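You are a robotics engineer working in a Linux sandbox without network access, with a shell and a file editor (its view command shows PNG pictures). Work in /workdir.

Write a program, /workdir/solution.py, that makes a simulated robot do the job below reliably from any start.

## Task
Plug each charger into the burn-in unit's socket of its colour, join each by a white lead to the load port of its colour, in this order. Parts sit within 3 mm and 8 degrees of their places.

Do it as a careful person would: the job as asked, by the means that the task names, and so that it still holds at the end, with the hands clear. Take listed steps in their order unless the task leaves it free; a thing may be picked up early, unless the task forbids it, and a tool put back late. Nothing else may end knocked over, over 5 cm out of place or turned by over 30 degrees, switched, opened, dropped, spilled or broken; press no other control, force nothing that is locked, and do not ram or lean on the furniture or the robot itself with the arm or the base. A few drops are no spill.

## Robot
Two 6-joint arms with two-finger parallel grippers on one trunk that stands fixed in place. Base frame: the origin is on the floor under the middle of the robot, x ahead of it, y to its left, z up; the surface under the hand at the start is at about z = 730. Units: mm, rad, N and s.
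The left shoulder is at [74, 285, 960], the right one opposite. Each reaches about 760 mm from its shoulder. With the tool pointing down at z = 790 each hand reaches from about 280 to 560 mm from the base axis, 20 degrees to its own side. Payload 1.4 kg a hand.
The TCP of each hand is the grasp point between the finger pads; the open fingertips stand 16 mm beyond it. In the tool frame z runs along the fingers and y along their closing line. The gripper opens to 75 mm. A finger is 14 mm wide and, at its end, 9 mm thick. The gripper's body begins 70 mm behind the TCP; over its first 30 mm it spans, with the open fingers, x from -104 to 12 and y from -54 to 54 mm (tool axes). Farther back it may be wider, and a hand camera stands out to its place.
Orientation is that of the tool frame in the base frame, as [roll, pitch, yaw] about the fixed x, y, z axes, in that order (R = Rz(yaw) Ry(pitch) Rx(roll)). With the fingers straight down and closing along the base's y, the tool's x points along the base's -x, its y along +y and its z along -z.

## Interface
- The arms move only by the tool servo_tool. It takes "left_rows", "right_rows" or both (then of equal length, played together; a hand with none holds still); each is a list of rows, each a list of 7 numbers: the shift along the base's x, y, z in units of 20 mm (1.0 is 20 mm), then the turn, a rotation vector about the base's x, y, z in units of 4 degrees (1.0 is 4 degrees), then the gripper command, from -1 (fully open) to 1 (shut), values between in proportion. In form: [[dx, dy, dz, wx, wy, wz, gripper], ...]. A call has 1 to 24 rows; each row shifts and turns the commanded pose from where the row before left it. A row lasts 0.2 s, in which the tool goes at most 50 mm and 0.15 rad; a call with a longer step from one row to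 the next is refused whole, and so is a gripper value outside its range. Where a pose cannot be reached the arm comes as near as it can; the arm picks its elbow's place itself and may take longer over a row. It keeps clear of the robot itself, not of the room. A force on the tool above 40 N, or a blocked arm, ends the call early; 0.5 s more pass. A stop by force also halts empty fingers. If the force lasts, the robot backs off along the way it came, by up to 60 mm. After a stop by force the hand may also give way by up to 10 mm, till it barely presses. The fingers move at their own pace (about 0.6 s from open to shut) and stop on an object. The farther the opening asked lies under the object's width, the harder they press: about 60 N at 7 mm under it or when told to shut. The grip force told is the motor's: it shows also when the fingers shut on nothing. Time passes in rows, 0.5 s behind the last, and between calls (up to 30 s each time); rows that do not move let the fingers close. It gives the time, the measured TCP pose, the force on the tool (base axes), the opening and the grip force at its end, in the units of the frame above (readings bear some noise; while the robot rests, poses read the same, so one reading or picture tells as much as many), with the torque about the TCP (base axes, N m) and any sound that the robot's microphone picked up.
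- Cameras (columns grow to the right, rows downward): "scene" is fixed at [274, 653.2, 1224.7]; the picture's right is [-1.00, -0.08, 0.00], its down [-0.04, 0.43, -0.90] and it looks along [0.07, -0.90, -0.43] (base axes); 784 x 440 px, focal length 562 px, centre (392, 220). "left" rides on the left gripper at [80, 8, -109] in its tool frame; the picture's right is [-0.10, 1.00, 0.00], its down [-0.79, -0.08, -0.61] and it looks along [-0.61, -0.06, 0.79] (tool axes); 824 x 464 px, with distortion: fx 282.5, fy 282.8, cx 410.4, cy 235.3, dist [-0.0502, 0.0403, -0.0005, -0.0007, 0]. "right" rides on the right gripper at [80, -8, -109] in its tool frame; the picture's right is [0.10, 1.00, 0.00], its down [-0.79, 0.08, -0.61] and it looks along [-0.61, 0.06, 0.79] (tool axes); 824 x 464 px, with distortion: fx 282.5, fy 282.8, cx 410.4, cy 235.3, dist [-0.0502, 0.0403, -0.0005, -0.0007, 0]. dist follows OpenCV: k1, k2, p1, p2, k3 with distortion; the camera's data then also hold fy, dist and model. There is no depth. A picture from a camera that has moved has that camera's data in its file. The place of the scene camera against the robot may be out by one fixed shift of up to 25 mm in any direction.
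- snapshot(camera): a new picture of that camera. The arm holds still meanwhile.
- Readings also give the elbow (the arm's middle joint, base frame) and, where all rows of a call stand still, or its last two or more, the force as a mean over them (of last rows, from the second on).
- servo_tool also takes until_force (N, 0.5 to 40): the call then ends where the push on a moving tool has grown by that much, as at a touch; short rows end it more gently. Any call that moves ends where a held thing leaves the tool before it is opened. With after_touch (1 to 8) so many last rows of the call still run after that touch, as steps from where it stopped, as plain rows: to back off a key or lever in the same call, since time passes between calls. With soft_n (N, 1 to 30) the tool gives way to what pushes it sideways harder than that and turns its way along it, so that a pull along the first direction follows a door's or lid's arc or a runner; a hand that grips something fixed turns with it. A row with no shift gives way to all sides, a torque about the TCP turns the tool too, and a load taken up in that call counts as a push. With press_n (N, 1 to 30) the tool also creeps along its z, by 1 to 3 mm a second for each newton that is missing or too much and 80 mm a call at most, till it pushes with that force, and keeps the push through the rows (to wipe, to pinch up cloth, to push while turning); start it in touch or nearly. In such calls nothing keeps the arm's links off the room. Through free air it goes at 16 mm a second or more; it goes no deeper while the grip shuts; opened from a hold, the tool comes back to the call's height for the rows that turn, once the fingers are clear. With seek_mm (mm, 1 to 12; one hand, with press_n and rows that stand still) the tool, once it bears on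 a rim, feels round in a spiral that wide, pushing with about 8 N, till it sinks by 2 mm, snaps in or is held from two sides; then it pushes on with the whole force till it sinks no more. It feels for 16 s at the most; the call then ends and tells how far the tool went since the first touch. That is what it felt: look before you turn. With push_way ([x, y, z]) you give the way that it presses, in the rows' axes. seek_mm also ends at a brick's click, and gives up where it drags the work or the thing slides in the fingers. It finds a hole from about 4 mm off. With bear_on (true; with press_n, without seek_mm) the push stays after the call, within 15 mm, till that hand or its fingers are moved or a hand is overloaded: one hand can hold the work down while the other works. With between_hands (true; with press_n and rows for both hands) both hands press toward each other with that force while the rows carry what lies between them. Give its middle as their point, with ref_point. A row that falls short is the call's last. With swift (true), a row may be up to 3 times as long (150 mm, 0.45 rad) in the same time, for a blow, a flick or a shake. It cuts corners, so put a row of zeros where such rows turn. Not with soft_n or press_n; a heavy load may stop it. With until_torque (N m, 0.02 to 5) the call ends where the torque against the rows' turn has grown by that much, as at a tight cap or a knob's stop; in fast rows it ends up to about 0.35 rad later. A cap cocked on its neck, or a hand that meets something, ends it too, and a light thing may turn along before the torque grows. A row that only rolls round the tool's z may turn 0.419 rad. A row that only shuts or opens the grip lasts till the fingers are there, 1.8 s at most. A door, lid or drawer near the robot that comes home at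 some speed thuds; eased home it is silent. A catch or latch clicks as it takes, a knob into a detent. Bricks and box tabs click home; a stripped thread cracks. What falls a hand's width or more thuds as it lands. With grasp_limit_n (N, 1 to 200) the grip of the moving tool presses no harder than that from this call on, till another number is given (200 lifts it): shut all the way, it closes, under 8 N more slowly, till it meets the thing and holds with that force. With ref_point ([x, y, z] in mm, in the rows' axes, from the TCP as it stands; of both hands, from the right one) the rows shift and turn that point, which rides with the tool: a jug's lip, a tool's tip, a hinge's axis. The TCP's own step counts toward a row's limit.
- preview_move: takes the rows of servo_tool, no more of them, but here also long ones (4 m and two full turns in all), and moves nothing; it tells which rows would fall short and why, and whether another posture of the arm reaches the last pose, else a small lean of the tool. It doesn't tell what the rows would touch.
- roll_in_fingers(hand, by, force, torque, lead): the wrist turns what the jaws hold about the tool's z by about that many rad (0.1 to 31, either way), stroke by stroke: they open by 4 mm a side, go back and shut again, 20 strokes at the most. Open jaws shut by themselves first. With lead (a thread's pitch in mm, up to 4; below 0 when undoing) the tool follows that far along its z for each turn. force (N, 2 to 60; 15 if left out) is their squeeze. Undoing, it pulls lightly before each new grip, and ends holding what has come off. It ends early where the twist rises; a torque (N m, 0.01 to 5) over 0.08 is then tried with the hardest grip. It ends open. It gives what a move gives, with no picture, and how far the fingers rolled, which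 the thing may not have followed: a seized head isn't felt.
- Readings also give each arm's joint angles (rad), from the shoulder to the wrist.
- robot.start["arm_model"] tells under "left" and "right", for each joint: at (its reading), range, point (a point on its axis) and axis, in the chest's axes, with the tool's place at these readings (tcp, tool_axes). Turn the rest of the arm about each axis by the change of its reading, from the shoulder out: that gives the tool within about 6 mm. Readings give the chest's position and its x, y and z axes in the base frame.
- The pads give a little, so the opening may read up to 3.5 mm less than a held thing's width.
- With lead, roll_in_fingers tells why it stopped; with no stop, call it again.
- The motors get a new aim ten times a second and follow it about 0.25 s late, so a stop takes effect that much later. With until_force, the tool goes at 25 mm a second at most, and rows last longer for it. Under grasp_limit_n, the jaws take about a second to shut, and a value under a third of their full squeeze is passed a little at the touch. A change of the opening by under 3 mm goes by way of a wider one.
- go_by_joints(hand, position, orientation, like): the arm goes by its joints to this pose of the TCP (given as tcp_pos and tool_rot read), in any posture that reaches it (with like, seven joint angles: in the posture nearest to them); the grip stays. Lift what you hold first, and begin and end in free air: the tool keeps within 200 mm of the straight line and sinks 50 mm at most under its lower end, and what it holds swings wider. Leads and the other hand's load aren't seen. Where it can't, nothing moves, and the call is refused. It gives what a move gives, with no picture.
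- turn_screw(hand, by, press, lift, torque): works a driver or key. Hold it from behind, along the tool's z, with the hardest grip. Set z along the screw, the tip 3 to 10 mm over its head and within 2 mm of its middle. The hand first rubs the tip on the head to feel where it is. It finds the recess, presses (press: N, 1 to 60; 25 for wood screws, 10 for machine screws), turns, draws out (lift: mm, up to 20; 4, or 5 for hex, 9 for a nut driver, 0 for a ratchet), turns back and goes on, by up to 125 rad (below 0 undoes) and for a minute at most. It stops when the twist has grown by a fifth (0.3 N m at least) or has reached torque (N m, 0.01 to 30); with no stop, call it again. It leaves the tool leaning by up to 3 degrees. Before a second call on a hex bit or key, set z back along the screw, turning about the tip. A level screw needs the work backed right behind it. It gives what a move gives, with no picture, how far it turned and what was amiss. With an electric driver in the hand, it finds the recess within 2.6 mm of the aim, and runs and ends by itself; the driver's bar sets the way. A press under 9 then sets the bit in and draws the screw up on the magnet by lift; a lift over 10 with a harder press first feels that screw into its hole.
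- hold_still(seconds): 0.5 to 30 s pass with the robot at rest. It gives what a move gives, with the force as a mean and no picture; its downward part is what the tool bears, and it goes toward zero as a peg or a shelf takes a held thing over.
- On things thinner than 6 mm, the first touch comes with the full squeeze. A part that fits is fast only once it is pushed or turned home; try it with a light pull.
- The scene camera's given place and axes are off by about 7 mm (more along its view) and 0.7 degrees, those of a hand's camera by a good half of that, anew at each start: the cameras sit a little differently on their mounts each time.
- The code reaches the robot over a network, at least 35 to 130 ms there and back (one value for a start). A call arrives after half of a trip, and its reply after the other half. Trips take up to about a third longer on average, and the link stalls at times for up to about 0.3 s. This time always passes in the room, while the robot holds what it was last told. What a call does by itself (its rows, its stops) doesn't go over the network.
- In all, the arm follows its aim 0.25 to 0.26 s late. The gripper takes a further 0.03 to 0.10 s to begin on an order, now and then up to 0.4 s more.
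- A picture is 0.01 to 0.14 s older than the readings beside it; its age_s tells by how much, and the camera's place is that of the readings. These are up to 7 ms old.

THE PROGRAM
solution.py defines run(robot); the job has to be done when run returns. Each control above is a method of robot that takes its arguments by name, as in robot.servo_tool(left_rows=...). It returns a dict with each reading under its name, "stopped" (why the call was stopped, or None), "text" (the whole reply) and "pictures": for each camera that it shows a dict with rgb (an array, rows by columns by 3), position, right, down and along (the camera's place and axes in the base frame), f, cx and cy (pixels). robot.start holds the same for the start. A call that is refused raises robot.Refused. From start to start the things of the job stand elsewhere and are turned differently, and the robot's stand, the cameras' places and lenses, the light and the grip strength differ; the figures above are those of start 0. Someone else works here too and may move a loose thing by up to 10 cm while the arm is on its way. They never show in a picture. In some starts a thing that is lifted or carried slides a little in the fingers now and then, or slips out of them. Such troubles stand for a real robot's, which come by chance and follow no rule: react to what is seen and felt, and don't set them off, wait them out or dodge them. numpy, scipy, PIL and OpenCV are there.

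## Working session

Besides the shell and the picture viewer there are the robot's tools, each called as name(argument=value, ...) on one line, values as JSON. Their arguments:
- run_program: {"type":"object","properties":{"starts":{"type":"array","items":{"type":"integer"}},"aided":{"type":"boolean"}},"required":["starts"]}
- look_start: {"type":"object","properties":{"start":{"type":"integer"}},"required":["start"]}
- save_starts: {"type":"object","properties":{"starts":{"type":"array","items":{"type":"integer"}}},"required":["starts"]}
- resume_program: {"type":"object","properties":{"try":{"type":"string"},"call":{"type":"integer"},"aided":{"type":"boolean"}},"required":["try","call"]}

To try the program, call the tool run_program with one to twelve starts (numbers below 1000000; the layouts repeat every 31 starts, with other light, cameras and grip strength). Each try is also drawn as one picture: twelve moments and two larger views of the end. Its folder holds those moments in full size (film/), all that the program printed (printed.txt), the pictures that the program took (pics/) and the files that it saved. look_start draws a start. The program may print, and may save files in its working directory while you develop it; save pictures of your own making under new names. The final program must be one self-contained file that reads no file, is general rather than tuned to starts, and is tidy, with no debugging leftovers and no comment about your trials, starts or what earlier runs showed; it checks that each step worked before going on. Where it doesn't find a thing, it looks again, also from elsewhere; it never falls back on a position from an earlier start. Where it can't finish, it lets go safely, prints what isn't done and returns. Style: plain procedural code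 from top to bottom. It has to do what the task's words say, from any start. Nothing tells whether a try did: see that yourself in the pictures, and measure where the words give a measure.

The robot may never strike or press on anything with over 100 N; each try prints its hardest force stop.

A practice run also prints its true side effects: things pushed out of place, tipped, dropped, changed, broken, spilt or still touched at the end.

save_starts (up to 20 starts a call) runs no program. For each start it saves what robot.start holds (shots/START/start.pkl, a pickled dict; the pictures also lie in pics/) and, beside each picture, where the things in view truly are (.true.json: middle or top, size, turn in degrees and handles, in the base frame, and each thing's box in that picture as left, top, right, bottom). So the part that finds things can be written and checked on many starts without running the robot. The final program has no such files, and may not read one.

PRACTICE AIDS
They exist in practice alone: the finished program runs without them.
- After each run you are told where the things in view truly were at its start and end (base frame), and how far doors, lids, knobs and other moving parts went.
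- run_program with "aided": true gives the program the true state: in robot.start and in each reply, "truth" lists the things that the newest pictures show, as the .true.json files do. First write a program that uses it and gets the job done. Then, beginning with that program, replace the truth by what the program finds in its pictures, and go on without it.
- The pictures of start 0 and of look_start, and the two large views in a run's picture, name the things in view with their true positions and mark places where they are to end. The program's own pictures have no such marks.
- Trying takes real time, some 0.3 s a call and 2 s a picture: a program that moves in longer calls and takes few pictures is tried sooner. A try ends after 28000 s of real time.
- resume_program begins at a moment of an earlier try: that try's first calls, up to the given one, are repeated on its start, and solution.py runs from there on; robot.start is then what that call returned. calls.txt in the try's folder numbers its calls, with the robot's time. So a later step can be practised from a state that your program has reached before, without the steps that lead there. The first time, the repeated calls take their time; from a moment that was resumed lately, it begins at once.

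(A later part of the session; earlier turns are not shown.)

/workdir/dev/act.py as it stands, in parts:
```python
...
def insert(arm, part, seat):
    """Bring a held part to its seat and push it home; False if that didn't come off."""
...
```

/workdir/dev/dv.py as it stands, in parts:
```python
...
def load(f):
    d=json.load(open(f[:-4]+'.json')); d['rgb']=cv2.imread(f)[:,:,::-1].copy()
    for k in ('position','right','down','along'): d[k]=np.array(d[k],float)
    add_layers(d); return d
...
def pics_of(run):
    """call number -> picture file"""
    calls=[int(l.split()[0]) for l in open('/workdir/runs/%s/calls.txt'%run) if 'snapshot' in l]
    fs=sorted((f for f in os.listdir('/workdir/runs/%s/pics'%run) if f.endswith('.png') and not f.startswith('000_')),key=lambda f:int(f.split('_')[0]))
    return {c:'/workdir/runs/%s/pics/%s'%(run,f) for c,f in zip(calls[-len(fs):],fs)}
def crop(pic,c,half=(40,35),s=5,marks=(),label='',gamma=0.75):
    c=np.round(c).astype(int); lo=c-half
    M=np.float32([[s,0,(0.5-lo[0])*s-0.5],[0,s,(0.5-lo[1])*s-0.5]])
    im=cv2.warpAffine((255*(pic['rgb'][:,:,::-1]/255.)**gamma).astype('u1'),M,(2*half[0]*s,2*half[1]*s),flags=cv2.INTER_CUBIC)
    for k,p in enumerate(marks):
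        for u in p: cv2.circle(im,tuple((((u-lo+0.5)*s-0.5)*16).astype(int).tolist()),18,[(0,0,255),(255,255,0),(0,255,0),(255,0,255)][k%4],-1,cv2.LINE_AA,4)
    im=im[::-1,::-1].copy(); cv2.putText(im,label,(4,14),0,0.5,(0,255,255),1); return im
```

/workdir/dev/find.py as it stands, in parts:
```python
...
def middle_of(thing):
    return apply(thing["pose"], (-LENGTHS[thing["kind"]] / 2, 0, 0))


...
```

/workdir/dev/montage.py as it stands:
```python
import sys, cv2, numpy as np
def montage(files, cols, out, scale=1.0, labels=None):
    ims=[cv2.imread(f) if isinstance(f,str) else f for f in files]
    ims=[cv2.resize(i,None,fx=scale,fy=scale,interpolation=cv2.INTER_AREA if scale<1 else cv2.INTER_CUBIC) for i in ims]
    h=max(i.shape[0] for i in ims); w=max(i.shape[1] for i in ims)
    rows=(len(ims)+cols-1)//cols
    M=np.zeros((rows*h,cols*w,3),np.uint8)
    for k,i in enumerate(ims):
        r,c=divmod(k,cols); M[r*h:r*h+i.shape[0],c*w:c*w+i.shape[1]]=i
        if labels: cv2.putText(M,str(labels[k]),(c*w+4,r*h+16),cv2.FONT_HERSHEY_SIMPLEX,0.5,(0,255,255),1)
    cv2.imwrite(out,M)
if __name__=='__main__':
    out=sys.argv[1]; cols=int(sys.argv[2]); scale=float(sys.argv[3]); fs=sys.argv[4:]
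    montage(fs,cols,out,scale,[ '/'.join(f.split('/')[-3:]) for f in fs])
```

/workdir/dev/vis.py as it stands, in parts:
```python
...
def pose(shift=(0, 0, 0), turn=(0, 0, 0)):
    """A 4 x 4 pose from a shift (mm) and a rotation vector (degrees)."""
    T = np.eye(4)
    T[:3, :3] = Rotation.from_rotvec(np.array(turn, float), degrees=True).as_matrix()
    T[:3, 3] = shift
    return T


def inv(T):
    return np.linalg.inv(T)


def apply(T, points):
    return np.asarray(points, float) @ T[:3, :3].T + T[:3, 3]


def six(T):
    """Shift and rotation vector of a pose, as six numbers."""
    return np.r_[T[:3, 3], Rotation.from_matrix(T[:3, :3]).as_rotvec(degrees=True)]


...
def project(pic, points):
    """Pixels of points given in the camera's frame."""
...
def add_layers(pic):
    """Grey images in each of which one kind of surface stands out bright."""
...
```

View /workdir/runs/014_start1/film.png

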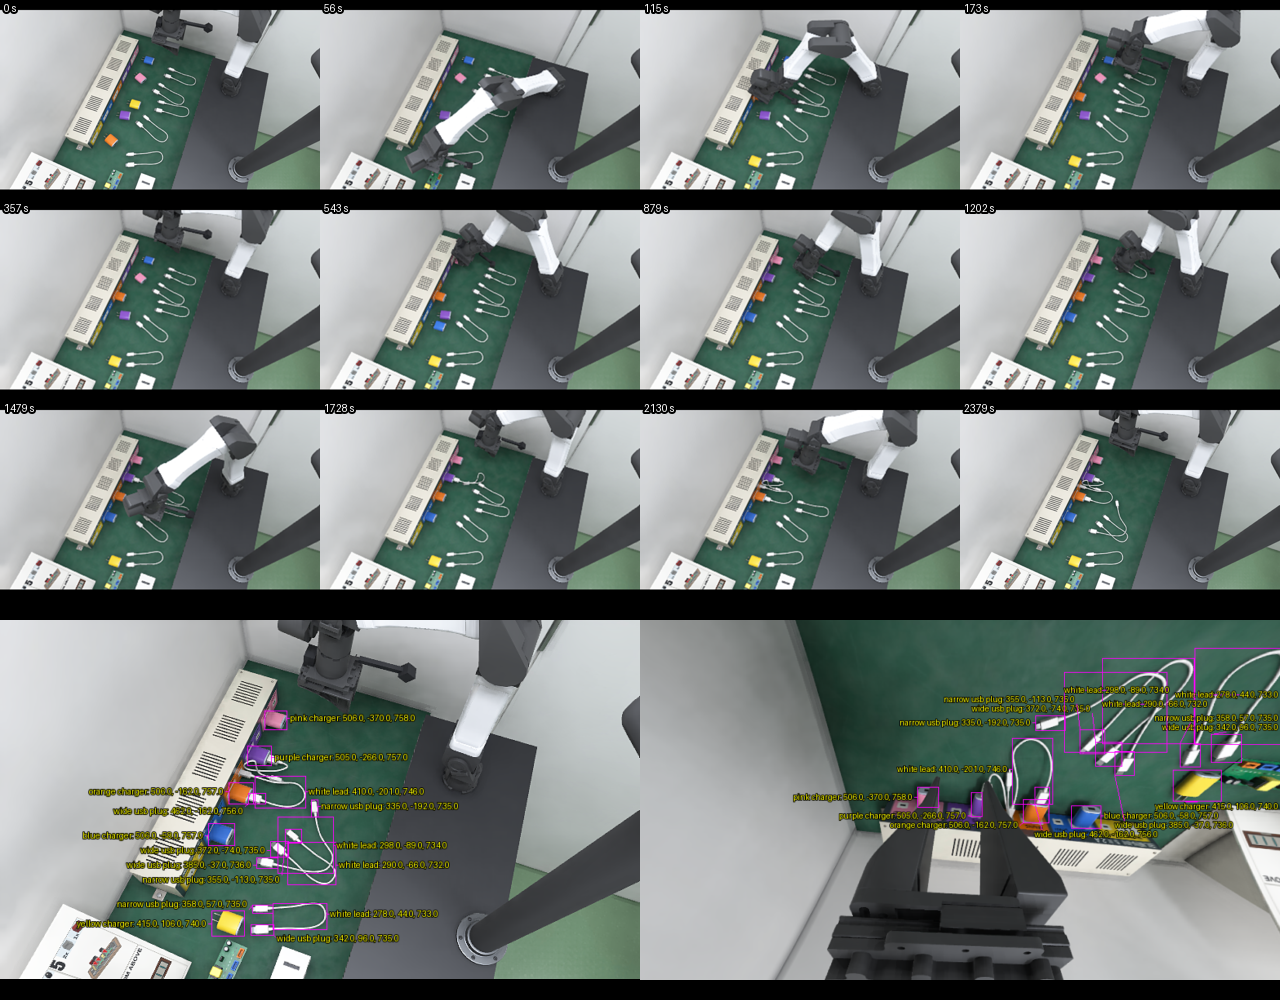

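```bash
cd /workdir; grep -B3 -A1 "STOP" runs/014_start1/out.txt | grep -v SURVEY | sed -e 's/stops so far.*N | stopped/stopped/' -e 's/(the readings are from after the stop)//' -e 's/the commanded pose is now the measured one//' | cut -c1-150 | sed -n '1,12p;62,110p'; python - <<'E'
import pickle
st,log=pickle.load(open('/workdir/runs/014_start1/log.pkl','rb'))
print(log[79][2]['text'][:1500]); print(log[79][2].keys())
E
```

```text
PLUG IN charger yellow [-91.2 268.5   0.1] to 208.0 left overlap 2
78  pick None U0.85 1.6 q0.87 [-93.1 267.6   9.5   0.2] off [ 1.6 -1.9 69.3 -0.5  0.2 -0.3] ye[415, 106, 740] y0.0 t90
80  pick 28 U0.74 2.4 q0.88 [-93.9 267.3   8.6   0.1] off [ 0.5 -1.1 28.2 -0.2  0.1 -0.4] ye[415, 106, 740] y0.0 t90
   STOP left stopped in row 5 (left hand): the force on the tool passed its limit at 40 N ; 
PLUG IN charger yellow [-91.1 268.7   0.3] to 208.0 left overlap 2
91  pick None U0.84 3.1 q0.86 [-93.6 267.5   9.4   0.3] off [-1.5  0.3 60.6 -0.2  1.2 -0.7] ye[415, 106, 740] y0.0 t90
93  pick 28 U0.73 2.1 q0.88 [-93.6 267.4   8.9   0.1] off [-0.3  1.5 24.  -0.3  1.1 -0.4] ye[415, 106, 740] y0.0 t90
   STOP left stopped in row 4 (left hand): the force on the tool passed its limit at 48 N ; 
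PLUG IN charger yellow [-91.6 268.7   1.1] to 208.0 left overlap 2
110  pick None U0.86 1.3 q0.88 [-93.2 267.4   9.6   0. ] off [-4.   2.5 63.1  0.1  1.6  0.8] ye[415, 106, 740] y0.0 t90
112  pick 28 U0.75 1.7 q0.92 [-94.  267.4   8.9   0.2] off [-2.4  1.7 28.3 -0.4  1.   0.5] ye[415, 106, 740] y0.0 t90
   STOP left stopped in row 5 (left hand): the force on the tool passed its limit at 45 N ; 
   STOP right stopped in row 5 (right hand): the force on the tool passed its limit at 41 N ; 
--
  gripped 15.7 [ 1.5  0.2  0.   0.1 -0.4 -0.2]
  search 0.45 0.70 [ 1.6 -0.   8.  -0.  13.3  0. ]
652  in hand q0.70 U0.77 1.8 [ 3.1 -0.   8.1 -0.  12.9  0. ] 15.7 
   STOP right stopped in row 10 (right hand): the force on the tool passed its limit at 40 N ; 
--
671  pick None U0.78 3.7 q0.63 [-107.  -116.1    5.7    3.2] off [-6.9  3.3 65.  -0.1  0.5  0.8] 
673  pick 28 U0.72 0.9 q0.52 [-106.1 -116.1    6.1    3.9] off [-5.1  3.4 25.5 -0.1  1.   0.1] 
675  pick 0 U0.69 1.6 q0.42 [-106.3 -116.1    5.3    3.4] off [-9.   0.5 -0.1 -0.1  2.2  0.1] 
   STOP right stopped in row 3 (right hand): the force on the tool passed its limit at 45 N ; 
PLUG IN wide None [-108.  -116.     4.1] to -104.0 right overlap 0
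690  pick None U0.79 4.5 q0.72 [-107.4 -116.2    5.8    2.7] off [-0.6  2.6 66.6 -0.2 -0.1  1.1] 
692  pick 28 U0.73 0.6 q0.61 [-106.7 -116.5    6.     2. ] off [-2.4  2.7 26.1 -0.3  0.4  1.6] 
   STOP right stopped in row 5 (right hand): the force on the tool passed its limit at 40 N ; 
--
796  pick None U0.75 4.1 q0.92 [-110.9 -167.5    4.8  -18.5] off [-13.6  -6.   66.5  -1.4   1.9  -2.4] 
798  pick 28 U0.67 1.7 q0.88 [-111.  -167.3    4.8  -19. ] off [-11.1  -7.8  26.7  -1.4   2.   -0.5] 
800  pick 0 U0.66 1.7 q0.70 [-111.  -167.3    4.6  -18.6] off [-17.2  -9.5  -0.4  -1.9   2.8  -0.8] 
   STOP right stopped in row 3 (right hand): the force on the tool passed its limit at 47 N ; 
--
815  pick None U0.75 4.8 q0.87 [-111.1 -167.6    5.2  -18.8] off [-3.8  2.7 65.9  0.2  0.3 -1.9] 
817  pick 28 U0.71 1.1 q0.82 [-112.2 -167.3    5.   -19.1] off [-0.5  0.2 28.4  0.3  0.6 -0.7] 
819  pick 0 U0.66 0.7 q0.49 [-111.8 -166.8    4.6  -17.1] off [-5.  -1.7 -0.5 -0.   1.2 -2.8] 
   STOP right stopped in row 3 (right hand): the force on the tool passed its limit at 42 N ; 
--
857   tip U0.64 0.8 [ 1.5 -0.6  0.3 -0.1 -1.  -0.1] q0.65 [ 0.   0.1  0.4  0.1 -0. ] F [-7.1  0.6 -0.4]  snap
  search 0.43 0.77 [-1.8  0.   6.7 -0.  14.9 -0. ]
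860  in hand q0.77 U0.61 1.9 [-2.5 -0.   5.9 -0.  15.2  0. ] 11.5 
   STOP right stopped in row 7 (right hand): the force on the tool passed its limit at 43 N ; 
--
915  pick None U0.78 5.3 q0.89 [-149.9  -89.5    5.4  -13.5] off [-6.7  4.4 68.4 -0.1  0.6  0.1] wi[358, -248, 735] y-13.0 t90
917  pick 28 U0.70 3.4 q0.91 [-151.4  -89.     4.2  -13.7] off [-1.2  1.6 28.4  0.1 -0.3 -0.4] wi[358, -248, 735] y-13.0 t90
919  pick 0 U0.74 1.1 q0.80 [-151.2  -89.1    4.2  -12.6] off [-6.4 -2.4 -0.9 -0.7  1.3 -1.3] wi[358, -248, 735] y-13.0 t90
   STOP right stopped in row 3 (right hand): the force on the tool passed its limit at 43 N ; 
--
928  pick None U0.77 3.9 q0.89 [-150.3  -89.5    5.2  -13.3] off [-5.7  1.2 68.3  0.   0.3 -0.3] wi[358, -248, 735] y-13.0 t90
930  pick 28 U0.70 1.8 q0.93 [-150.6  -89.1    4.8  -13.5] off [ 0.1  0.5 28.5  0.2 -0.1 -0.8] wi[358, -248, 735] y-13.0 t90
932  pick 0 U0.73 0.7 q0.81 [-150.7  -89.     4.9  -13.1] off [-5.8 -3.7 -0.5 -0.6  1.2 -0.9] wi[358, -248, 735] y-13.0 t90
   STOP right stopped in row 3 (right hand): the force on the tool passed its limit at 48 N ; 
--
947  pick None U0.76 3.4 q0.87 [-149.4  -89.6    5.5  -13.6] off [-3.7 -0.  69.1  0.2 -0.1 -0.8] wi[358, -248, 735] y-13.0 t90
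949  pick 28 U0.70 1.7 q0.92 [-149.7  -89.1    5.7  -13.4] off [ 0.1 -0.1 29.2  0.  -0.4 -1.1] wi[358, -248, 735] y-13.0 t90
951  pick 0 U0.73 1.4 q0.91 [-150.   -89.4    6.1  -13.6] off [-3.6 -3.1 -0.  -0.7  0.7 -0.2] wi[358, -248, 735] y-13.0 t90
   STOP right stopped in row 2 (right hand): the force on the tool passed its limit at 46 N ; 
taken
dict_keys(['stopped', 'text', 'taken', 'truth', 'pictures'])
```

```bash
cd /workdir; cat > dev/cmdlog.py <<'E'
import sys; sys.path.insert(0,'/workdir/dev')
exec(open('/workdir/dev/dv.py').read())
np.set_printoptions(precision=1)
def rd(r,h):
    T=pose(r[h+'_tcp_pos']); T[:3,:3]=Rotation.from_euler('xyz',r[h+'_tool_rot']).as_matrix(); return T
def trace(run):
    st,log=pickle.load(open('/workdir/runs/%s/log.pkl'%run,'rb'))
    aim={h:rd(st,h) for h in ('left','right')}; out={}
    for n,(name,k,r) in enumerate(log,1):
        if name!='servo_tool': continue
        h='left' if 'left_rows' in k else 'right'; rows=np.array(k[h+'_rows']); before=aim[h].copy()
        for row in rows:
            T=aim[h].copy(); T[:3,3]+=row[:3]*20; T[:3,:3]=pose(turn=row[3:6]*4)[:3,:3]@T[:3,:3]; aim[h]=T
        out[n]=dict(h=h,aim=aim[h].copy(),before=before,read=rd(r,h),F=np.array(r[h+'_contact_force']),r=r,rows=rows)
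        if r['stopped'] or 'out of reach' in r['text']: aim[h]=rd(r,h)
    return out
if __name__=='__main__':
    o=trace(sys.argv[1])
    for a in sys.argv[2:]:
        lo,hi=map(int,a.split('-'))
        for n in range(lo,hi+1):
            if n in o:
                c=o[n]; print(n,c['h'][0],len(c['rows']),'aim',c['aim'][:3,3],'read-aim',c['read'][:3,3]-c['aim'][:3,3],six(c['read']@inv(c['aim']))[3:],'F',c['F'],str(c['r']['stopped'])[:30],'OOR'*('out of reach' in c['r']['text']))
        print()
E
python dev/cmdlog.py 014_start1 76-82 668-676 794-802 913-921 945-953 960-990; python - <<'E'
import pickle
st,log=pickle.load(open('/workdir/runs/014_start1/log.pkl','rb'))
print(log[80][2]['text'][:1500]); print(log[80][2].keys())
E
```

```text
76 r 4 aim [ 300. -330.  970.] read-aim [ 4.6 -3.  -0.4] [-0.4 -1.9 -1. ] F [-2.2  0.1 -0.4] None 
77 l 14 aim [393.8  96.4 827.3] read-aim [-0.5 -3.3  1.6] [ 0.1  0.4 -0.8] F [1.  0.3 1. ] None 
79 l 6 aim [391.8  94.6 787.5] read-aim [-1.6 -1.1  0.2] [-0.2  0.3 -0.4] F [ 0.3 -0.2  1.7] None 
81 l 5 aim [389.8  94.3 759.6] read-aim [-0.8  1.9 10.1] [ 2.3 -0.7  0.1] F [-6.3 -2.8 13. ] stopped in row 5 (left hand):  
82 l 5 aim [389.   96.2 837. ] read-aim [ 0.7  1.5 -5.5] [0.1 0.2 0. ] F [ 1.1  0.  -2.7] None 

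670 r 9 aim [ 388.6 -278.1  810.6] read-aim [-4.7  2.5 -3. ] [0.  1.1 0.7] F [ 0.2 -0.4  0.6] None 
672 r 7 aim [ 390.8 -278.2  770.4] read-aim [-4.3  1.3 -2. ] [-0.1  1.   0.5] F [ 0.6 -0.1  1. ] None 
674 r 5 aim [ 391.6 -279.9  742.5] read-aim [-9.1  0.1 -1.6] [-0.1  2.2 -0.1] F [-16.3  -0.9  29.9] None 
676 r 3 aim [ 394.3 -280.1  741.5] read-aim [-11.6   0.4   0.2] [-0.2  2.2 -0.3] F [-7.2  0.7 13.8] stopped in row 3 (right hand): 

795 r 11 aim [ 382.4 -318.4  809.9] read-aim [-11.   -2.1  -1.1] [-0.4  2.7  0.4] F [-0.7  0.5  1.9] None 
797 r 7 aim [ 385.3 -320.2  769.4] read-aim [-13.1  -4.5  -0.8] [-0.6  2.5 -0.9] F [-0.8  0.2  1.9] None 
799 r 5 aim [ 384.6 -321.2  740.9] read-aim [-17.9  -3.9  -0.6] [-0.8  3.2 -0.2] F [-16.8   3.2  28.6] None 
801 r 3 aim [ 389.  -320.1  739.6] read-aim [-22.4  -5.    1.3] [-1.5  3.3 -0.4] F [-9.6  3.1 16.6] stopped in row 3 (right hand): 
802 r 5 aim [ 366.6 -325.1  817. ] read-aim [ 3.9 -3.  -0.6] [ 0.2 -0.4 -0.4] F [-0.1  0.5 -1.5] None 

914 r 10 aim [ 346.7 -244.9  811.3] read-aim [-3.3  5.  -0.4] [0.3 0.7 0.7] F [0.1 0.7 1.1] None 
916 r 7 aim [ 348.5 -245.6  770.2] read-aim [-2.3  1.4  0.7] [ 0.   0.5 -0.8] F [0.  1.4 0.7] None 
918 r 5 aim [ 347.  -246.2  742.6] read-aim [-6.8 -0.7 -1.4] [-0.3  1.4 -0.2] F [-11.2  -0.6  21.2] None 
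920 r 3 aim [ 349.8 -245.7  742.1] read-aim [-9.3 -1.3 -0.4] [-1.1  1.4 -0.4] F [-6.7  0.3 13.7] stopped in row 3 (right hand): 
921 r 5 aim [ 340.5 -247.   819.5] read-aim [ 2.2  1.4 -1.6] [ 0.2 -0.2 -0. ] F [ 0.2  0.3 -1.7] None 

946 r 10 aim [ 347.6 -244.5  810.7] read-aim [-2.2  0.2  0.4] [0.3 0.3 0.4] F [-0.7  0.   0.4] None 
948 r 7 aim [ 349.  -245.3  770. ] read-aim [-0.1 -0.7  0.4] [ 0.1 -0.1 -0.9] F [-0.1 -0.5  1.2] None 
950 r 5 aim [ 348.6 -246.3  741.3] read-aim [-3.9 -2.3 -0.8] [-0.6  0.7 -0.5] F [-18.    0.6  30.8] None 
952 r 3 aim [ 351.2 -245.4  740.4] read-aim [-6.8 -3.2  0.9] [-0.9  0.8  0.2] F [-7.4 -0.2 15.5] stopped in row 2 (right hand): 
953 r 5 aim [ 344.4 -248.6  816.3] read-aim [ 2.2 -1.2 -1.4] [ 0.1 -0.3 -0.2] F [-0.6 -0.3 -1. ] None 

960 r 6 aim [ 300.  -273.1  890. ] read-aim [ 2.8 -0.4 -1. ] [-0.1 -0.3 -0.8] F [ 2.3  1.  -0.7] None 
962 r 6 aim [ 330.  -381.8  860. ] read-aim [-0.4 -0.9  1.1] [ 0.   0.6 -0.8] F [-1.3 -0.2  0.5] None 
965 r 10 aim [ 347.2 -244.6  810.5] read-aim [-0.5  0.5  0.4] [0.2 0.5 0.5] F [-0.5  0.3  1.4] None 
967 r 7 aim [ 348.6 -245.7  770. ] read-aim [-0.8  0.8  0.5] [ 0.1  0.4 -0.4] F [-0.6 -0.2  1.2] None 
969 r 5 aim [ 347.5 -246.1  742.4] read-aim [-0.7  0.1  0.8] [-0.   0.2 -0.4] F [ 0.5 -0.2  2.4] None 
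971 r 3 aim [ 347.9 -245.9  741.1] read-aim [-1.6 -0.3  0.2] [-0.2  0.5 -0.3] F [-7.7 -0.9 12.4] None 
973 r 2 aim [ 347.9 -245.9  741.1] read-aim [0.1 0.4 0.7] [-0.   0.2 -0.3] F [-1.1 -0.2  3.3] None 
974 r 6 aim [ 348.  -245.5  771.8] read-aim [ 1.1  1.1 -0.1] [ 0.  -0.4  0. ] F [ 0.4  0.  -1. ] None 
975 r 8 aim [ 381.6 -161.9  786.4] read-aim [0.7 0.4 0.1] [ 0.3 -0.5 -0.9] F [-1.4 -1.4  1.1] None 
976 r 4 aim [ 381.6 -161.9  765.8] read-aim [-1.1 -0.1  0.4] [-0.2  0.2 -0.9] F [-0.4  0.8  0.8] None 
978 r 9 aim [ 436.9 -161.2  763.9] read-aim [ 1.5 -0.4  0.3] [ 0.4 -0.1 -0.6] F [-1.7 -0.7 -0.2] None 
980 r 15 aim [ 476.7 -155.7  786.3] read-aim [-30.4  -5.7 -19.1] [-1.7  7.9  0.7] F [-7.7 -1.7 -3.2] None 
982 r 16 aim [ 476.4 -156.4  784.5] read-aim [-28.7  -5.5 -18.8] [-1.6  7.8  0.6] F [-8.5 -1.5 -0.6] None 
984 r 4 aim [ 496.9 -154.3  798.1] read-aim [-42.7  -8.2 -30.2] [-2.6 11.8  1.4] F [-11.3  -0.7  -4.2] None 
986 r 4 aim [ 503.5 -154.3  800. ] read-aim [-47.6  -8.2 -33. ] [-2.7 12.5  1.7] F [-15.8  -1.8  -0.5] None 
988 r 4 aim [ 516.1 -153.   811.3] read-aim [-59.2  -9.4 -44.5] [-3.4 16.1  2.4] F [-21.2  -2.7   1.8] None 
990 r 5 aim [ 456.9 -163.2  767.1] read-aim [-4.3  0.3 -2.1] [-0.1  0.9  0.2] F [-0.2  0.8 -1.9] None 

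time_s: 150.7
left_tcp_pos: [389.0, 96.2, 769.7]
left_tool_rot: [3.098, 0.742, 3.114]
left_contact_force: [-6.3, -2.8, 13.0]
left_mean force: [-16.84, -1.18, 32.55]
left_ft_torque: [0.45, 0.08, 0.26]
left_grip_width: 50.0
left_grip_force: 0.1
left_joint angles: [0.698, 0.489, 0.0, 2.307, -0.251, 2.04, 0.539]
left_elbow: [166.9, 209.3, 1195.1]
right_tcp_pos: [299.0, -333.0, 970.8]
right_tool_rot: [-3.136, 0.011, 3.133]
right_contact_force: [0.2, -0.4, 0.3]
right_mean force: [-0.22, 0.3, -0.76]
right_ft_torque: [0.02, -0.02, -0.01]
right_grip_width: 0.0
right_grip_force: 42.7
right_joint angles: [-0.115, 0.04, 0.0, 1.819, 1.272, 1.574, -0.106]
right_elbow: [89.7, -301.1, 1222.3]
left joints allow a turn about the tool's z of: [2.618, -1.571]
chest position: [-0.3, -0.1, 960.2]
chest axes: [[1.0, 0.0, 0.0003], [0.0, 1.0, 0.0001], [-0.0003, -0.0001, 1.0]]
stops so far: 1, the hardest at 40 N
stopped in row 5 (left hand): the force on the tool passed its limit at 40 N (the readings are from after the stop); the commanded pose is now the measured one
dict_keys(['stopped', 'text', 'time_s', 'left_tcp_pos', 'left_tool_rot', 'left_contact_force', 'left_mean force', 'left_ft_torque', 'left_grip_width', 'left_grip_force', 'left_joint angles', 'left_elbow', 'right_tcp_pos', 'right_tool_rot', 'right_contact_force', 'right_mean force', 'right_ft_torque', 'right_grip_width', 'right_grip_force', 'right_joint angles', 'right_elbow', "left joints allow a turn about the tool's z of", 'chest position', 'chest axes', 'stops so far', 'stopped in row 5 (left hand)', 'truth', 'pictures'])
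```

```bash
cd /workdir; cat > dev/t18.py <<'E'
exec(open('/workdir/dev/cmdlog.py').read().split("if __name__")[0])
for run in ('014_start1','014_start6','014_start0'):
    o=trace(run); print(run)
    k=0
    for n,c in o.items():
        r=c['r']; h=c['h']
        F=np.array(r.get(h+'_mean force',c['F'])); F=c['F']; tq=np.array(r[h+'_ft_torque'])*1000
        if F[2]>9 and k<16:
            k+=1
            p=np.cross(F,tq)/(F@F)
            tilt=np.degrees(np.arccos(-c['read'][2,2]))
            print(n,h[0],'read',c['read'][:3,3],'tilt %.0f'%tilt,'F',F,'p',p,'at z=-16:',p+F*(-16-p[2])/F[2],'at z=+10',p+F*(10-p[2])/F[2],r[h+'_grip_width'])
E
python dev/t18.py; grep " pick 0" runs/014_start6/out.txt | cut -c1-110 | sed -n '12,40p'
```

```text
014_start1
81 l read [389.   96.2 769.7] tilt 43 F [-6.3 -2.8 13. ] p [-8.2 34.6  3.5] at z=-16: [  1.3  38.8 -16. ] at z=+10 [-11.3  33.2  10. ] 50.0
94 l read [390.1  98.1 771. ] tilt 42 F [-5.8 -0.7 10.7] p [-4.7 33.5 -0.3] at z=-16: [  3.8  34.5 -16. ] at z=+10 [-10.3  32.8  10. ] 49.9
113 l read [386.6  98.  769.8] tilt 42 F [-6.7 -2.8 12.1] p [-11.2  36.8   2.3] at z=-16: [ -1.1  41.  -16. ] at z=+10 [-15.5  35.   10. ] 49.9
132 l read [386.8  99.3 770. ] tilt 42 F [-4.2 -2.  11.5] p [-9.7 30.   1.7] at z=-16: [ -3.2  33.1 -16. ] at z=+10 [-12.7  28.6  10. ] 50.0
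153 l read [406.4  92.1 766.3] tilt 47 F [-1.1  1.3 11. ] p [-7.2 33.6 -4.7] at z=-16: [ -6.1  32.3 -16. ] at z=+10 [-8.7 35.4 10. ] 49.9
155 l read [405.5  91.1 766.3] tilt 47 F [1.8 2.9 9.6] p [-2.8 26.7 -7.5] at z=-16: [ -4.4  24.1 -16. ] at z=+10 [ 0.5 32.  10. ] 50.7
157 l read [405.   90.7 766.4] tilt 47 F [ 1.7  1.8 10. ] p [-8.7 34.1 -4.7] at z=-16: [-10.7  32.1 -16. ] at z=+10 [-6.2 36.7 10. ] 50.0
159 l read [404.7  90.7 766.2] tilt 47 F [ 1.1  1.3 10.9] p [-10.3  36.2  -3.3] at z=-16: [-11.6  34.7 -16. ] at z=+10 [-8.9 37.8 10. ] 50.0
198 r read [ 445.8 -400.6  743.9] tilt 19 F [-2.3  0.8 13.3] p [ -7.4 -21.5   0. ] at z=-16: [ -4.6 -22.4 -16. ] at z=+10 [ -9.1 -20.9  10. ] 49.9
200 r read [ 447.2 -401.1  743.8] tilt 19 F [-3.6  1.1 10.9] p [ 5.  -9.6  2.6] at z=-16: [ 11.1 -11.4 -16. ] at z=+10 [ 2.6 -8.8 10. ] 37.1
223 r read [ 441.7 -287.7  740.1] tilt 38 F [-11.5   1.3  20.3] p [ 3.8 20.9  0.8] at z=-16: [ 13.4  19.9 -16. ] at z=+10 [-1.4 21.5 10. ] 49.5
225 r read [ 441.6 -287.4  740. ] tilt 38 F [-10.8   0.1  19.1] p [ 4.8 22.8  2.6] at z=-16: [ 15.3  22.7 -16. ] at z=+10 [ 0.6 22.8 10. ] 49.5
227 r read [ 441.5 -286.6  740. ] tilt 39 F [-10.1  -0.3  19.1] p [ 5.2 22.7  3.1] at z=-16: [ 15.3  23.  -16. ] at z=+10 [ 1.5 22.6 10. ] 49.5
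229 r read [ 441.4 -285.3  740.1] tilt 39 F [-10.3  -0.3  19.6] p [ 4.3 21.   2.6] at z=-16: [ 14.   21.3 -16. ] at z=+10 [ 0.4 20.9 10. ] 49.5
231 r read [ 441.6 -284.8  740. ] tilt 39 F [-11.4   0.   20.3] p [ 4.5 23.9  2.5] at z=-16: [ 14.9  23.9 -16. ] at z=+10 [ 0.3 23.9 10. ] 49.4
233 r read [ 444.6 -282.5  740.4] tilt 39 F [-5.8  0.3 11.2] p [-12.5  11.7  -6.8] at z=-16: [ -7.8  11.5 -16. ] at z=+10 [-21.2  12.1  10. ] 37.2
014_start6
303 r read [ 345.9 -318.8  740.6] tilt 36 F [-11.2  -1.9  20.8] p [  2.2 -14.4  -0.1] at z=-16: [ 10.8 -13.  -16. ] at z=+10 [ -3.2 -15.3  10. ] 28.6
305 r read [ 346.4 -318.5  740.5] tilt 36 F [-17.   -3.5  28.8] p [  3.9 -13.7   0.6] at z=-16: [ 13.7 -11.6 -16. ] at z=+10 [ -1.7 -14.8  10. ] 28.8
307 r read [ 346.4 -318.4  740.6] tilt 36 F [-14.1  -3.3  22.1] p [  5.5 -14.9   1.3] at z=-16: [ 16.5 -12.4 -16. ] at z=+10 [ -0.1 -16.2  10. ] 28.8
309 r read [ 346.5 -318.4  740.9] tilt 36 F [-9.9 -2.6 14. ] p [  4.3 -15.1   0.2] at z=-16: [ 15.8 -12.1 -16. ] at z=+10 [ -2.6 -16.9  10. ] 28.8
014_start0
185 r read [531.2 -85.8 777.4] tilt 23 F [-24.1  -6.    9.8] p [33.9  1.3 84.1] at z=-16: [280.   62.6 -16. ] at z=+10 [216.   46.7  10. ] 37.0
505 r read [479.9 -25.7 767.9] tilt 41 F [-14.6  -6.3  29.4] p [-6.9  3.9 -2.6] at z=-16: [ -0.2   6.8 -16. ] at z=+10 [-13.1   1.2  10. ] 50.5
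567 r read [482.7 -19.4 767.5] tilt 42 F [-16.4  -2.8  30.9] p [  0.4 -28.1  -2.4] at z=-16: [  7.6 -26.9 -16. ] at z=+10 [ -6.2 -29.2  10. ] 50.0
586 r read [ 484.1 -262.9  750.4] tilt 38 F [-15.5  -2.9  31.8] p [-8.1 22.5 -1.9] at z=-16: [ -1.2  23.8 -16. ] at z=+10 [-13.9  21.4  10. ] 50.3
588 r read [ 483.3 -262.1  747.6] tilt 37 F [-19.   -3.9  33.6] p [-6.2 25.3 -0.6] at z=-16: [  2.5  27.1 -16. ] at z=+10 [-12.2  24.1  10. ] 50.3
590 r read [ 484.3 -261.4  751.6] tilt 37 F [-9.9 -2.2 19.8] p [-5.6 26.8  0.2] at z=-16: [  2.5  28.6 -16. ] at z=+10 [-10.5  25.7  10. ] 50.3
633 r read [ 494.4 -258.6  751.9] tilt 40 F [-11.9  -2.2  22. ] p [-6.7 23.5 -1.3] at z=-16: [  1.3  25.  -16. ] at z=+10 [-12.8  22.4  10. ] 49.6
635 r read [ 494.8 -258.4  752.8] tilt 39 F [-5.4 -1.3 12.3] p [-6.5 29.7  0.3] at z=-16: [  0.6  31.4 -16. ] at z=+10 [-10.8  28.7  10. ] 49.6
727 r read [ 376.8 -310.6  752.8] tilt 40 F [-5.7  0.5 11.1] p [-2.  15.  -1.7] at z=-16: [  5.3  14.3 -16. ] at z=+10 [-8.  15.5 10. ] 28.8
729 r read [ 377.6 -311.4  752. ] tilt 40 F [-16.3   3.2  28.1] p [-0.3 13.4 -1.7] at z=-16: [  7.9  11.7 -16. ] at z=+10 [-7.1 14.7 10. ] 28.8
731 r read [ 377.8 -311.7  751.8] tilt 40 F [-19.7   4.2  32.9] p [-0.3 13.4 -1.9] at z=-16: [  8.2  11.6 -16. ] at z=+10 [-7.4 14.9 10. ] 28.7
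733 r read [ 377.4 -311.1  752.4] tilt 40 F [-8.2  1.  15.8] p [ 2.  18.  -0.1] at z=-16: [ 10.2  17.  -16. ] at z=+10 [-3.3 18.7 10. ] 28.7
744 r read [ 376.4 -313.9  752.7] tilt 41 F [-7.   1.5 14.4] p [-1.8 14.4 -2.4] at z=-16: [  4.9  13.  -16. ] at z=+10 [-7.8 15.7 10. ] 28.9
746 r read [ 377.2 -314.4  751.8] tilt 40 F [-19.2   3.3  32.6] p [ 0.3 13.4 -1.2] at z=-16: [  9.   11.9 -16. ] at z=+10 [-6.3 14.6 10. ] 28.6
748 r read [ 376.7 -314.4  752.5] tilt 40 F [-8.9  2.1 18.2] p [ 0.7 15.5 -1.5] at z=-16: [  7.8  13.8 -16. ] at z=+10 [-4.9 16.8 10. ] 28.7
765 r read [ 376.6 -314.6  752.5] tilt 40 F [-12.2   0.3  23.8] p [-1.3 15.9 -0.8] at z=-16: [  6.5  15.7 -16. ] at z=+10 [-6.8 16.  10. ] 28.6
174  pick 0 U0.94 0.4 q0.84 [ -57.1 -231.4    9.9  -19.9] off [ 0.2  0.3 -0.  -0.1  0.2  0.4] bl[500, -338, 74
193  pick 0 U0.81 1.2 q0.75 [ -39.8 -131.8   10.1    0.2] off [ 0.4 -0.7  0.7 -0.2 -0.1  0.4] pi[517, -244, 74
230  pick 0 U0.85 0.6 q0.76 [-57.9  70.   10.3  19.3] off [-1.2  0.8 -0.4 -0.2  0.3  0.2] pu[500, -46, 740] y1
267  pick 0 U0.75 0.8 q0.78 [-50.1 137.8  10.3  -0.2] off [-0.8 -2.4 -0.1 -0.6  0.4  0. ] bl[507, 26, 740] y-1
304  pick 0 U0.72 0.8 q0.85 [-199.3 -198.1    5.5   23.9] off [-4.5 -0.2 -0.9  0.3  1.2  0.2] 
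306  pick 0 U0.70 0.7 q0.86 [-199.9 -198.1    5.6   23.7] off [-3.8 -0.3 -1.2  0.3  1.2  0. ] 
308  pick 0 U0.70 0.2 q0.86 [-200.1 -198.2    5.6   23.8] off [-3.7 -0.3 -1.3  0.1  1.4 -0.4] 
310  pick 0 U0.67 0.9 q0.82 [-200.6 -198.2    5.2   23.7] off [-3.5 -0.3 -1.3  0.   1.5 -0.4] 
312  pick 0 U0.71 0.9 q0.95 [-200.1 -198.     5.1   24.2] off [ 0.  -1.3  0.5 -0.4  0.9 -0.5] 
341  pick 0 U0.72 0.6 q0.69 [-153.5 -274.5    4.8  -63.6] off [ 0.9 -2.4  0.1 -1.2  0.5 -0.9] 
363  pick 0 U0.74 1.1 q0.86 [ -98.6 -255.4    4.9  -18.1] off [-3.1  0.1  2.9 -0.2  0.6  0.2] 
365  pick 0 U0.74 0.4 q0.77 [ -98.6 -255.4    4.9  -18.3] off [-2.8  0.1 -0.2 -0.2  0.9  0.5] 
367  pick 0 U0.74 0.4 q0.81 [ -98.1 -255.6    4.8  -18.9] off [-2.6  0.4 -0.1 -0.2  0.7  1.1] 
369  pick 0 U0.74 0.4 q0.88 [ -98.  -255.4    4.7  -18.2] off [-1.3 -0.3  0.5 -0.2  0.6 -0.1] 
397  pick 0 U0.69 0.9 q0.78 [-124.6 -291.5    4.8  -31.3] off [-6.9 -1.2  0.8 -0.4  0.8  0.9] 
399  pick 0 U0.70 1.6 q0.76 [-124.8 -291.7    4.4  -32. ] off [-2.4  1.   1.2 -0.2  0.4  1.4] 
401  pick 0 U0.72 1.9 q0.90 [-124.9 -291.7    4.7  -31.6] off [ 2.  -0.1  1.6  0.   0.3  0.8] 
403  pick 0 U0.70 1.0 q0.70 [-124.4 -291.8    4.5  -31.1] off [ 0.1 -1.2  0.5  0.   0.3 -0. ] 
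431  pick 0 U0.72 1.4 q0.76 [-120.1 -253.8    4.5  -10.2] off [-4.2 -0.   1.4  0.1  0.9  0.6] 
433  pick 0 U0.71 0.7 q0.79 [-119.7 -253.8    4.5  -10.5] off [-3.   0.2  0.8  0.1  0.9  0.8] 
435  pick 0 U0.71 0.5 q0.78 [-119.5 -253.8    4.5  -10.5] off [-0.5  0.4  1.2  0.   0.7  0.8] 
503  pick 0 U0.68 1.7 q0.84 [-141.7 -116.1    4.6    3.2] off [-4.7 -0.4  3.5  0.2  0.6  0.3] wi[416, -229, 73
505  pick 0 U0.65 1.1 q0.80 [-141.9 -116.5    4.7    3.2] off [-3.1 -0.3  0.8  0.1  0.9  0.3] wi[416, -229, 73
507  pick 0 U0.66 0.4 q0.82 [-142.1 -116.5    4.5    3.3] off [-2.8 -0.2  0.8  0.1  0.7  0.2] wi[416, -229, 73
509  pick 0 U0.66 1.5 q0.88 [-142.4 -116.2    4.7    3. ] off [-0.4  0.8  1.   0.   0.7  0.5] wi[416, -229, 73
546  pick 0 U0.82 1.2 q0.91 [-131.9 -168.9    3.8  -49.8] off [-2.1 -3.2  4.7 -0.4  0.8  0.3] 
548  pick 0 U0.85 0.5 q0.88 [-131.5 -169.2    3.7  -49.5] off [-3.  -2.1  1.2 -0.4  0.8 -0. ] 
550  pick 0 U0.83 1.7 q0.90 [-131.5 -169.4    3.8  -49.9] off [-1.3  1.8  1.8  0.3  0.5  0.6] 
552  pick 0 U0.83 0.2 q0.82 [-131.2 -169.7    3.7  -49.9] off [-0.6  0.   1.3  0.2  0.5  0.3] 
```

```bash
cd /workdir; cat > dev/t17.py <<'E'
import sys; sys.path.insert(0,'dev')
exec(open('dev/dv.py').read())
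ims=[]
for run,calls in (('014_start1',[470,472,486,488,550,552,554,556,558,571,722,724,979,981,983]),('014_start6',[319,321,516,518,520])):
    F=pics_of(run)
    for c in calls:
        p=load(F[c]); ims.append(crop(p,np.array([412,228]),(36,36),4,label='%s %d'%(run[-1],c)))
montage(ims,5,'dev/m.png',1)
E
python dev/t17.py
```

```text
(no output)
```

View /workdir/dev/m.png

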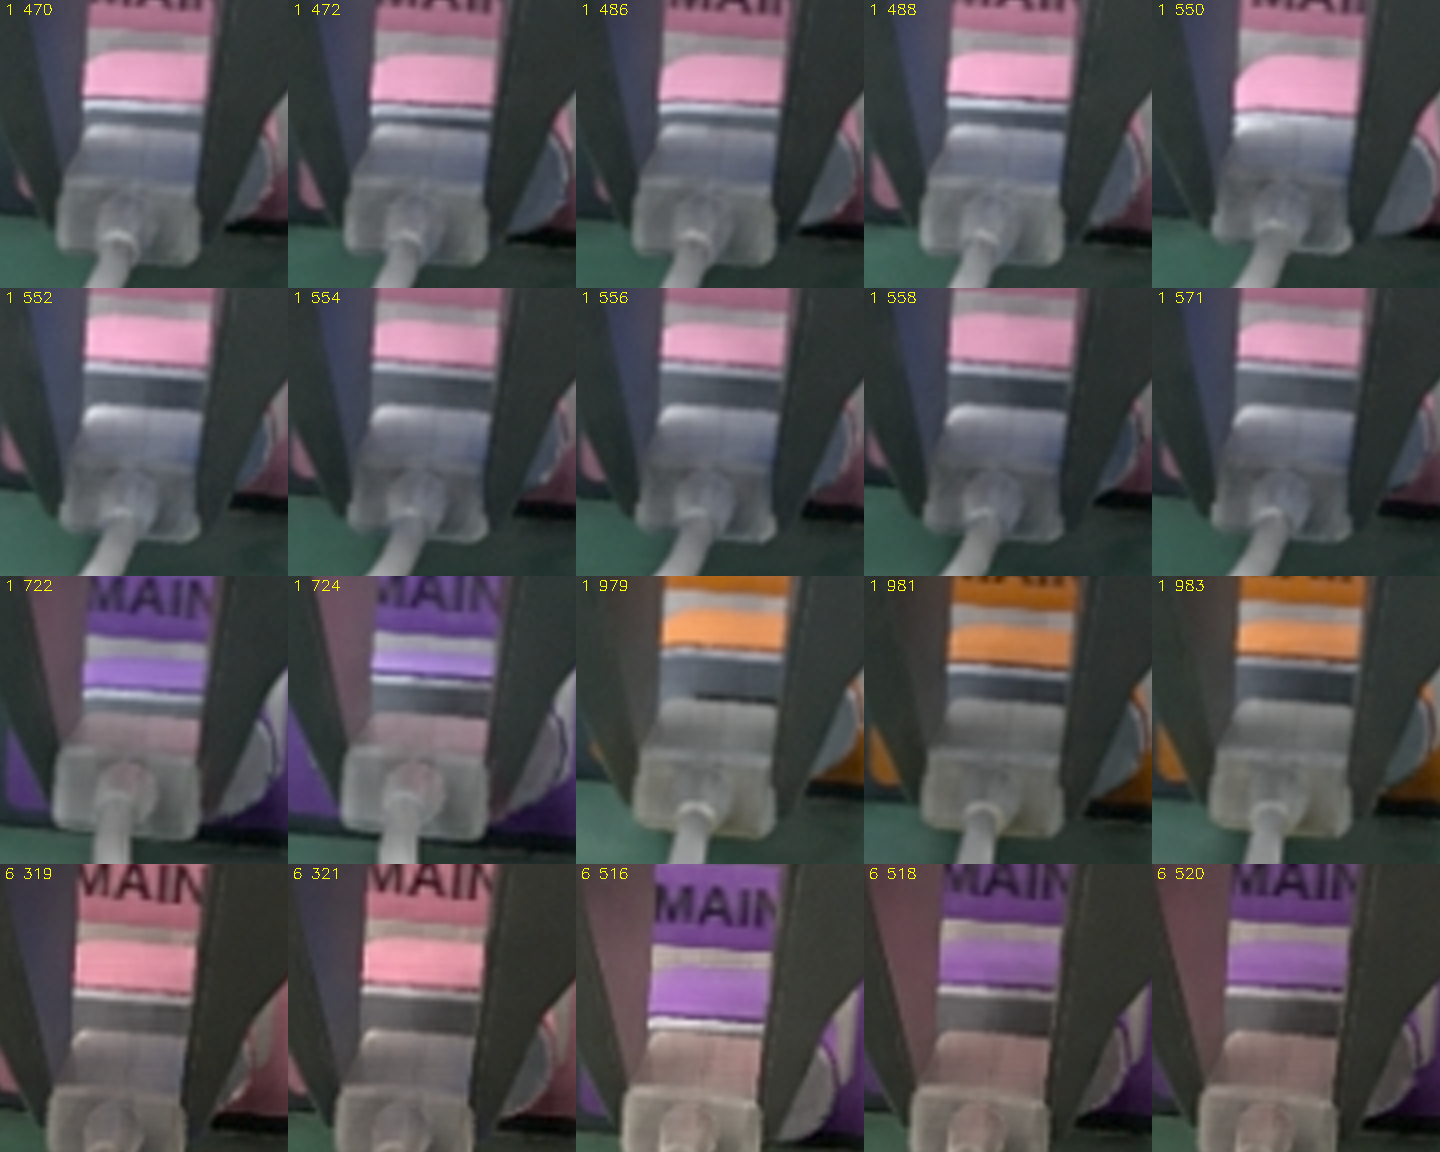

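```bash
cd /workdir; ls runs/014_start0 | head -80 | tr '\n' ' '; du -sh runs/014_start0; df -h /workdir | tail -1; cat >> dev/dv.py <<'E'
def table_of(run,n):
    T=pickle.load(open('/workdir/runs/%s/table%02d.pkl'%(run,n),'rb'))
    for p in T['pics']:
        c=p['clear']; add_layers(p); p['clear']=c
    T['clutter']=np.float32(T['clutter'])
    return T
E
cat > dev/t19.py <<'E'
import sys; sys.path.insert(0,'dev')
exec(open('dev/dv.py').read())
ims=[]
for n in (2,3,4,5,7,9):
    T=table_of('014_start0',n); t=[t for t in T['lying'] if t.get('colour')=='orange'][0]
    for p in T['pics'][:3]:
        c=project(p,apply(inv(p['camera']),middle_of(t)))
        if 0<c[0]<824 and 0<c[1]<464: ims.append(crop(p,c,(45,40),3,label='%d'%n))
montage(ims,5,'dev/m.png',1)
E
python dev/t19.py
```

```text
calls.txt film film.png log.pkl out.txt pics printed.txt s1.pkl solution.py table01.pkl table02.pkl table03.pkl table04.pkl table05.pkl table06.pkl table07.pkl table08.pkl table09.pkl table10.pkl table11.pkl table12.pkl table13.pkl table14.pkl table15.pkl table16.pkl table17.pkl table18.pkl table19.pkl table20.pkl table21.pkl table22.pkl table23.pkl table24.pkl table25.pkl table26.pkl table27.pkl table28.pkl table29.pkl table30.pkl table31.pkl table32.pkl table33.pkl table34.pkl table35.pkl table36.pkl table37.pkl table38.pkl table39.pkl table40.pkl table41.pkl 472M	runs/014_start0
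/dev/vda        252G  4.0G   78G   5% /
```

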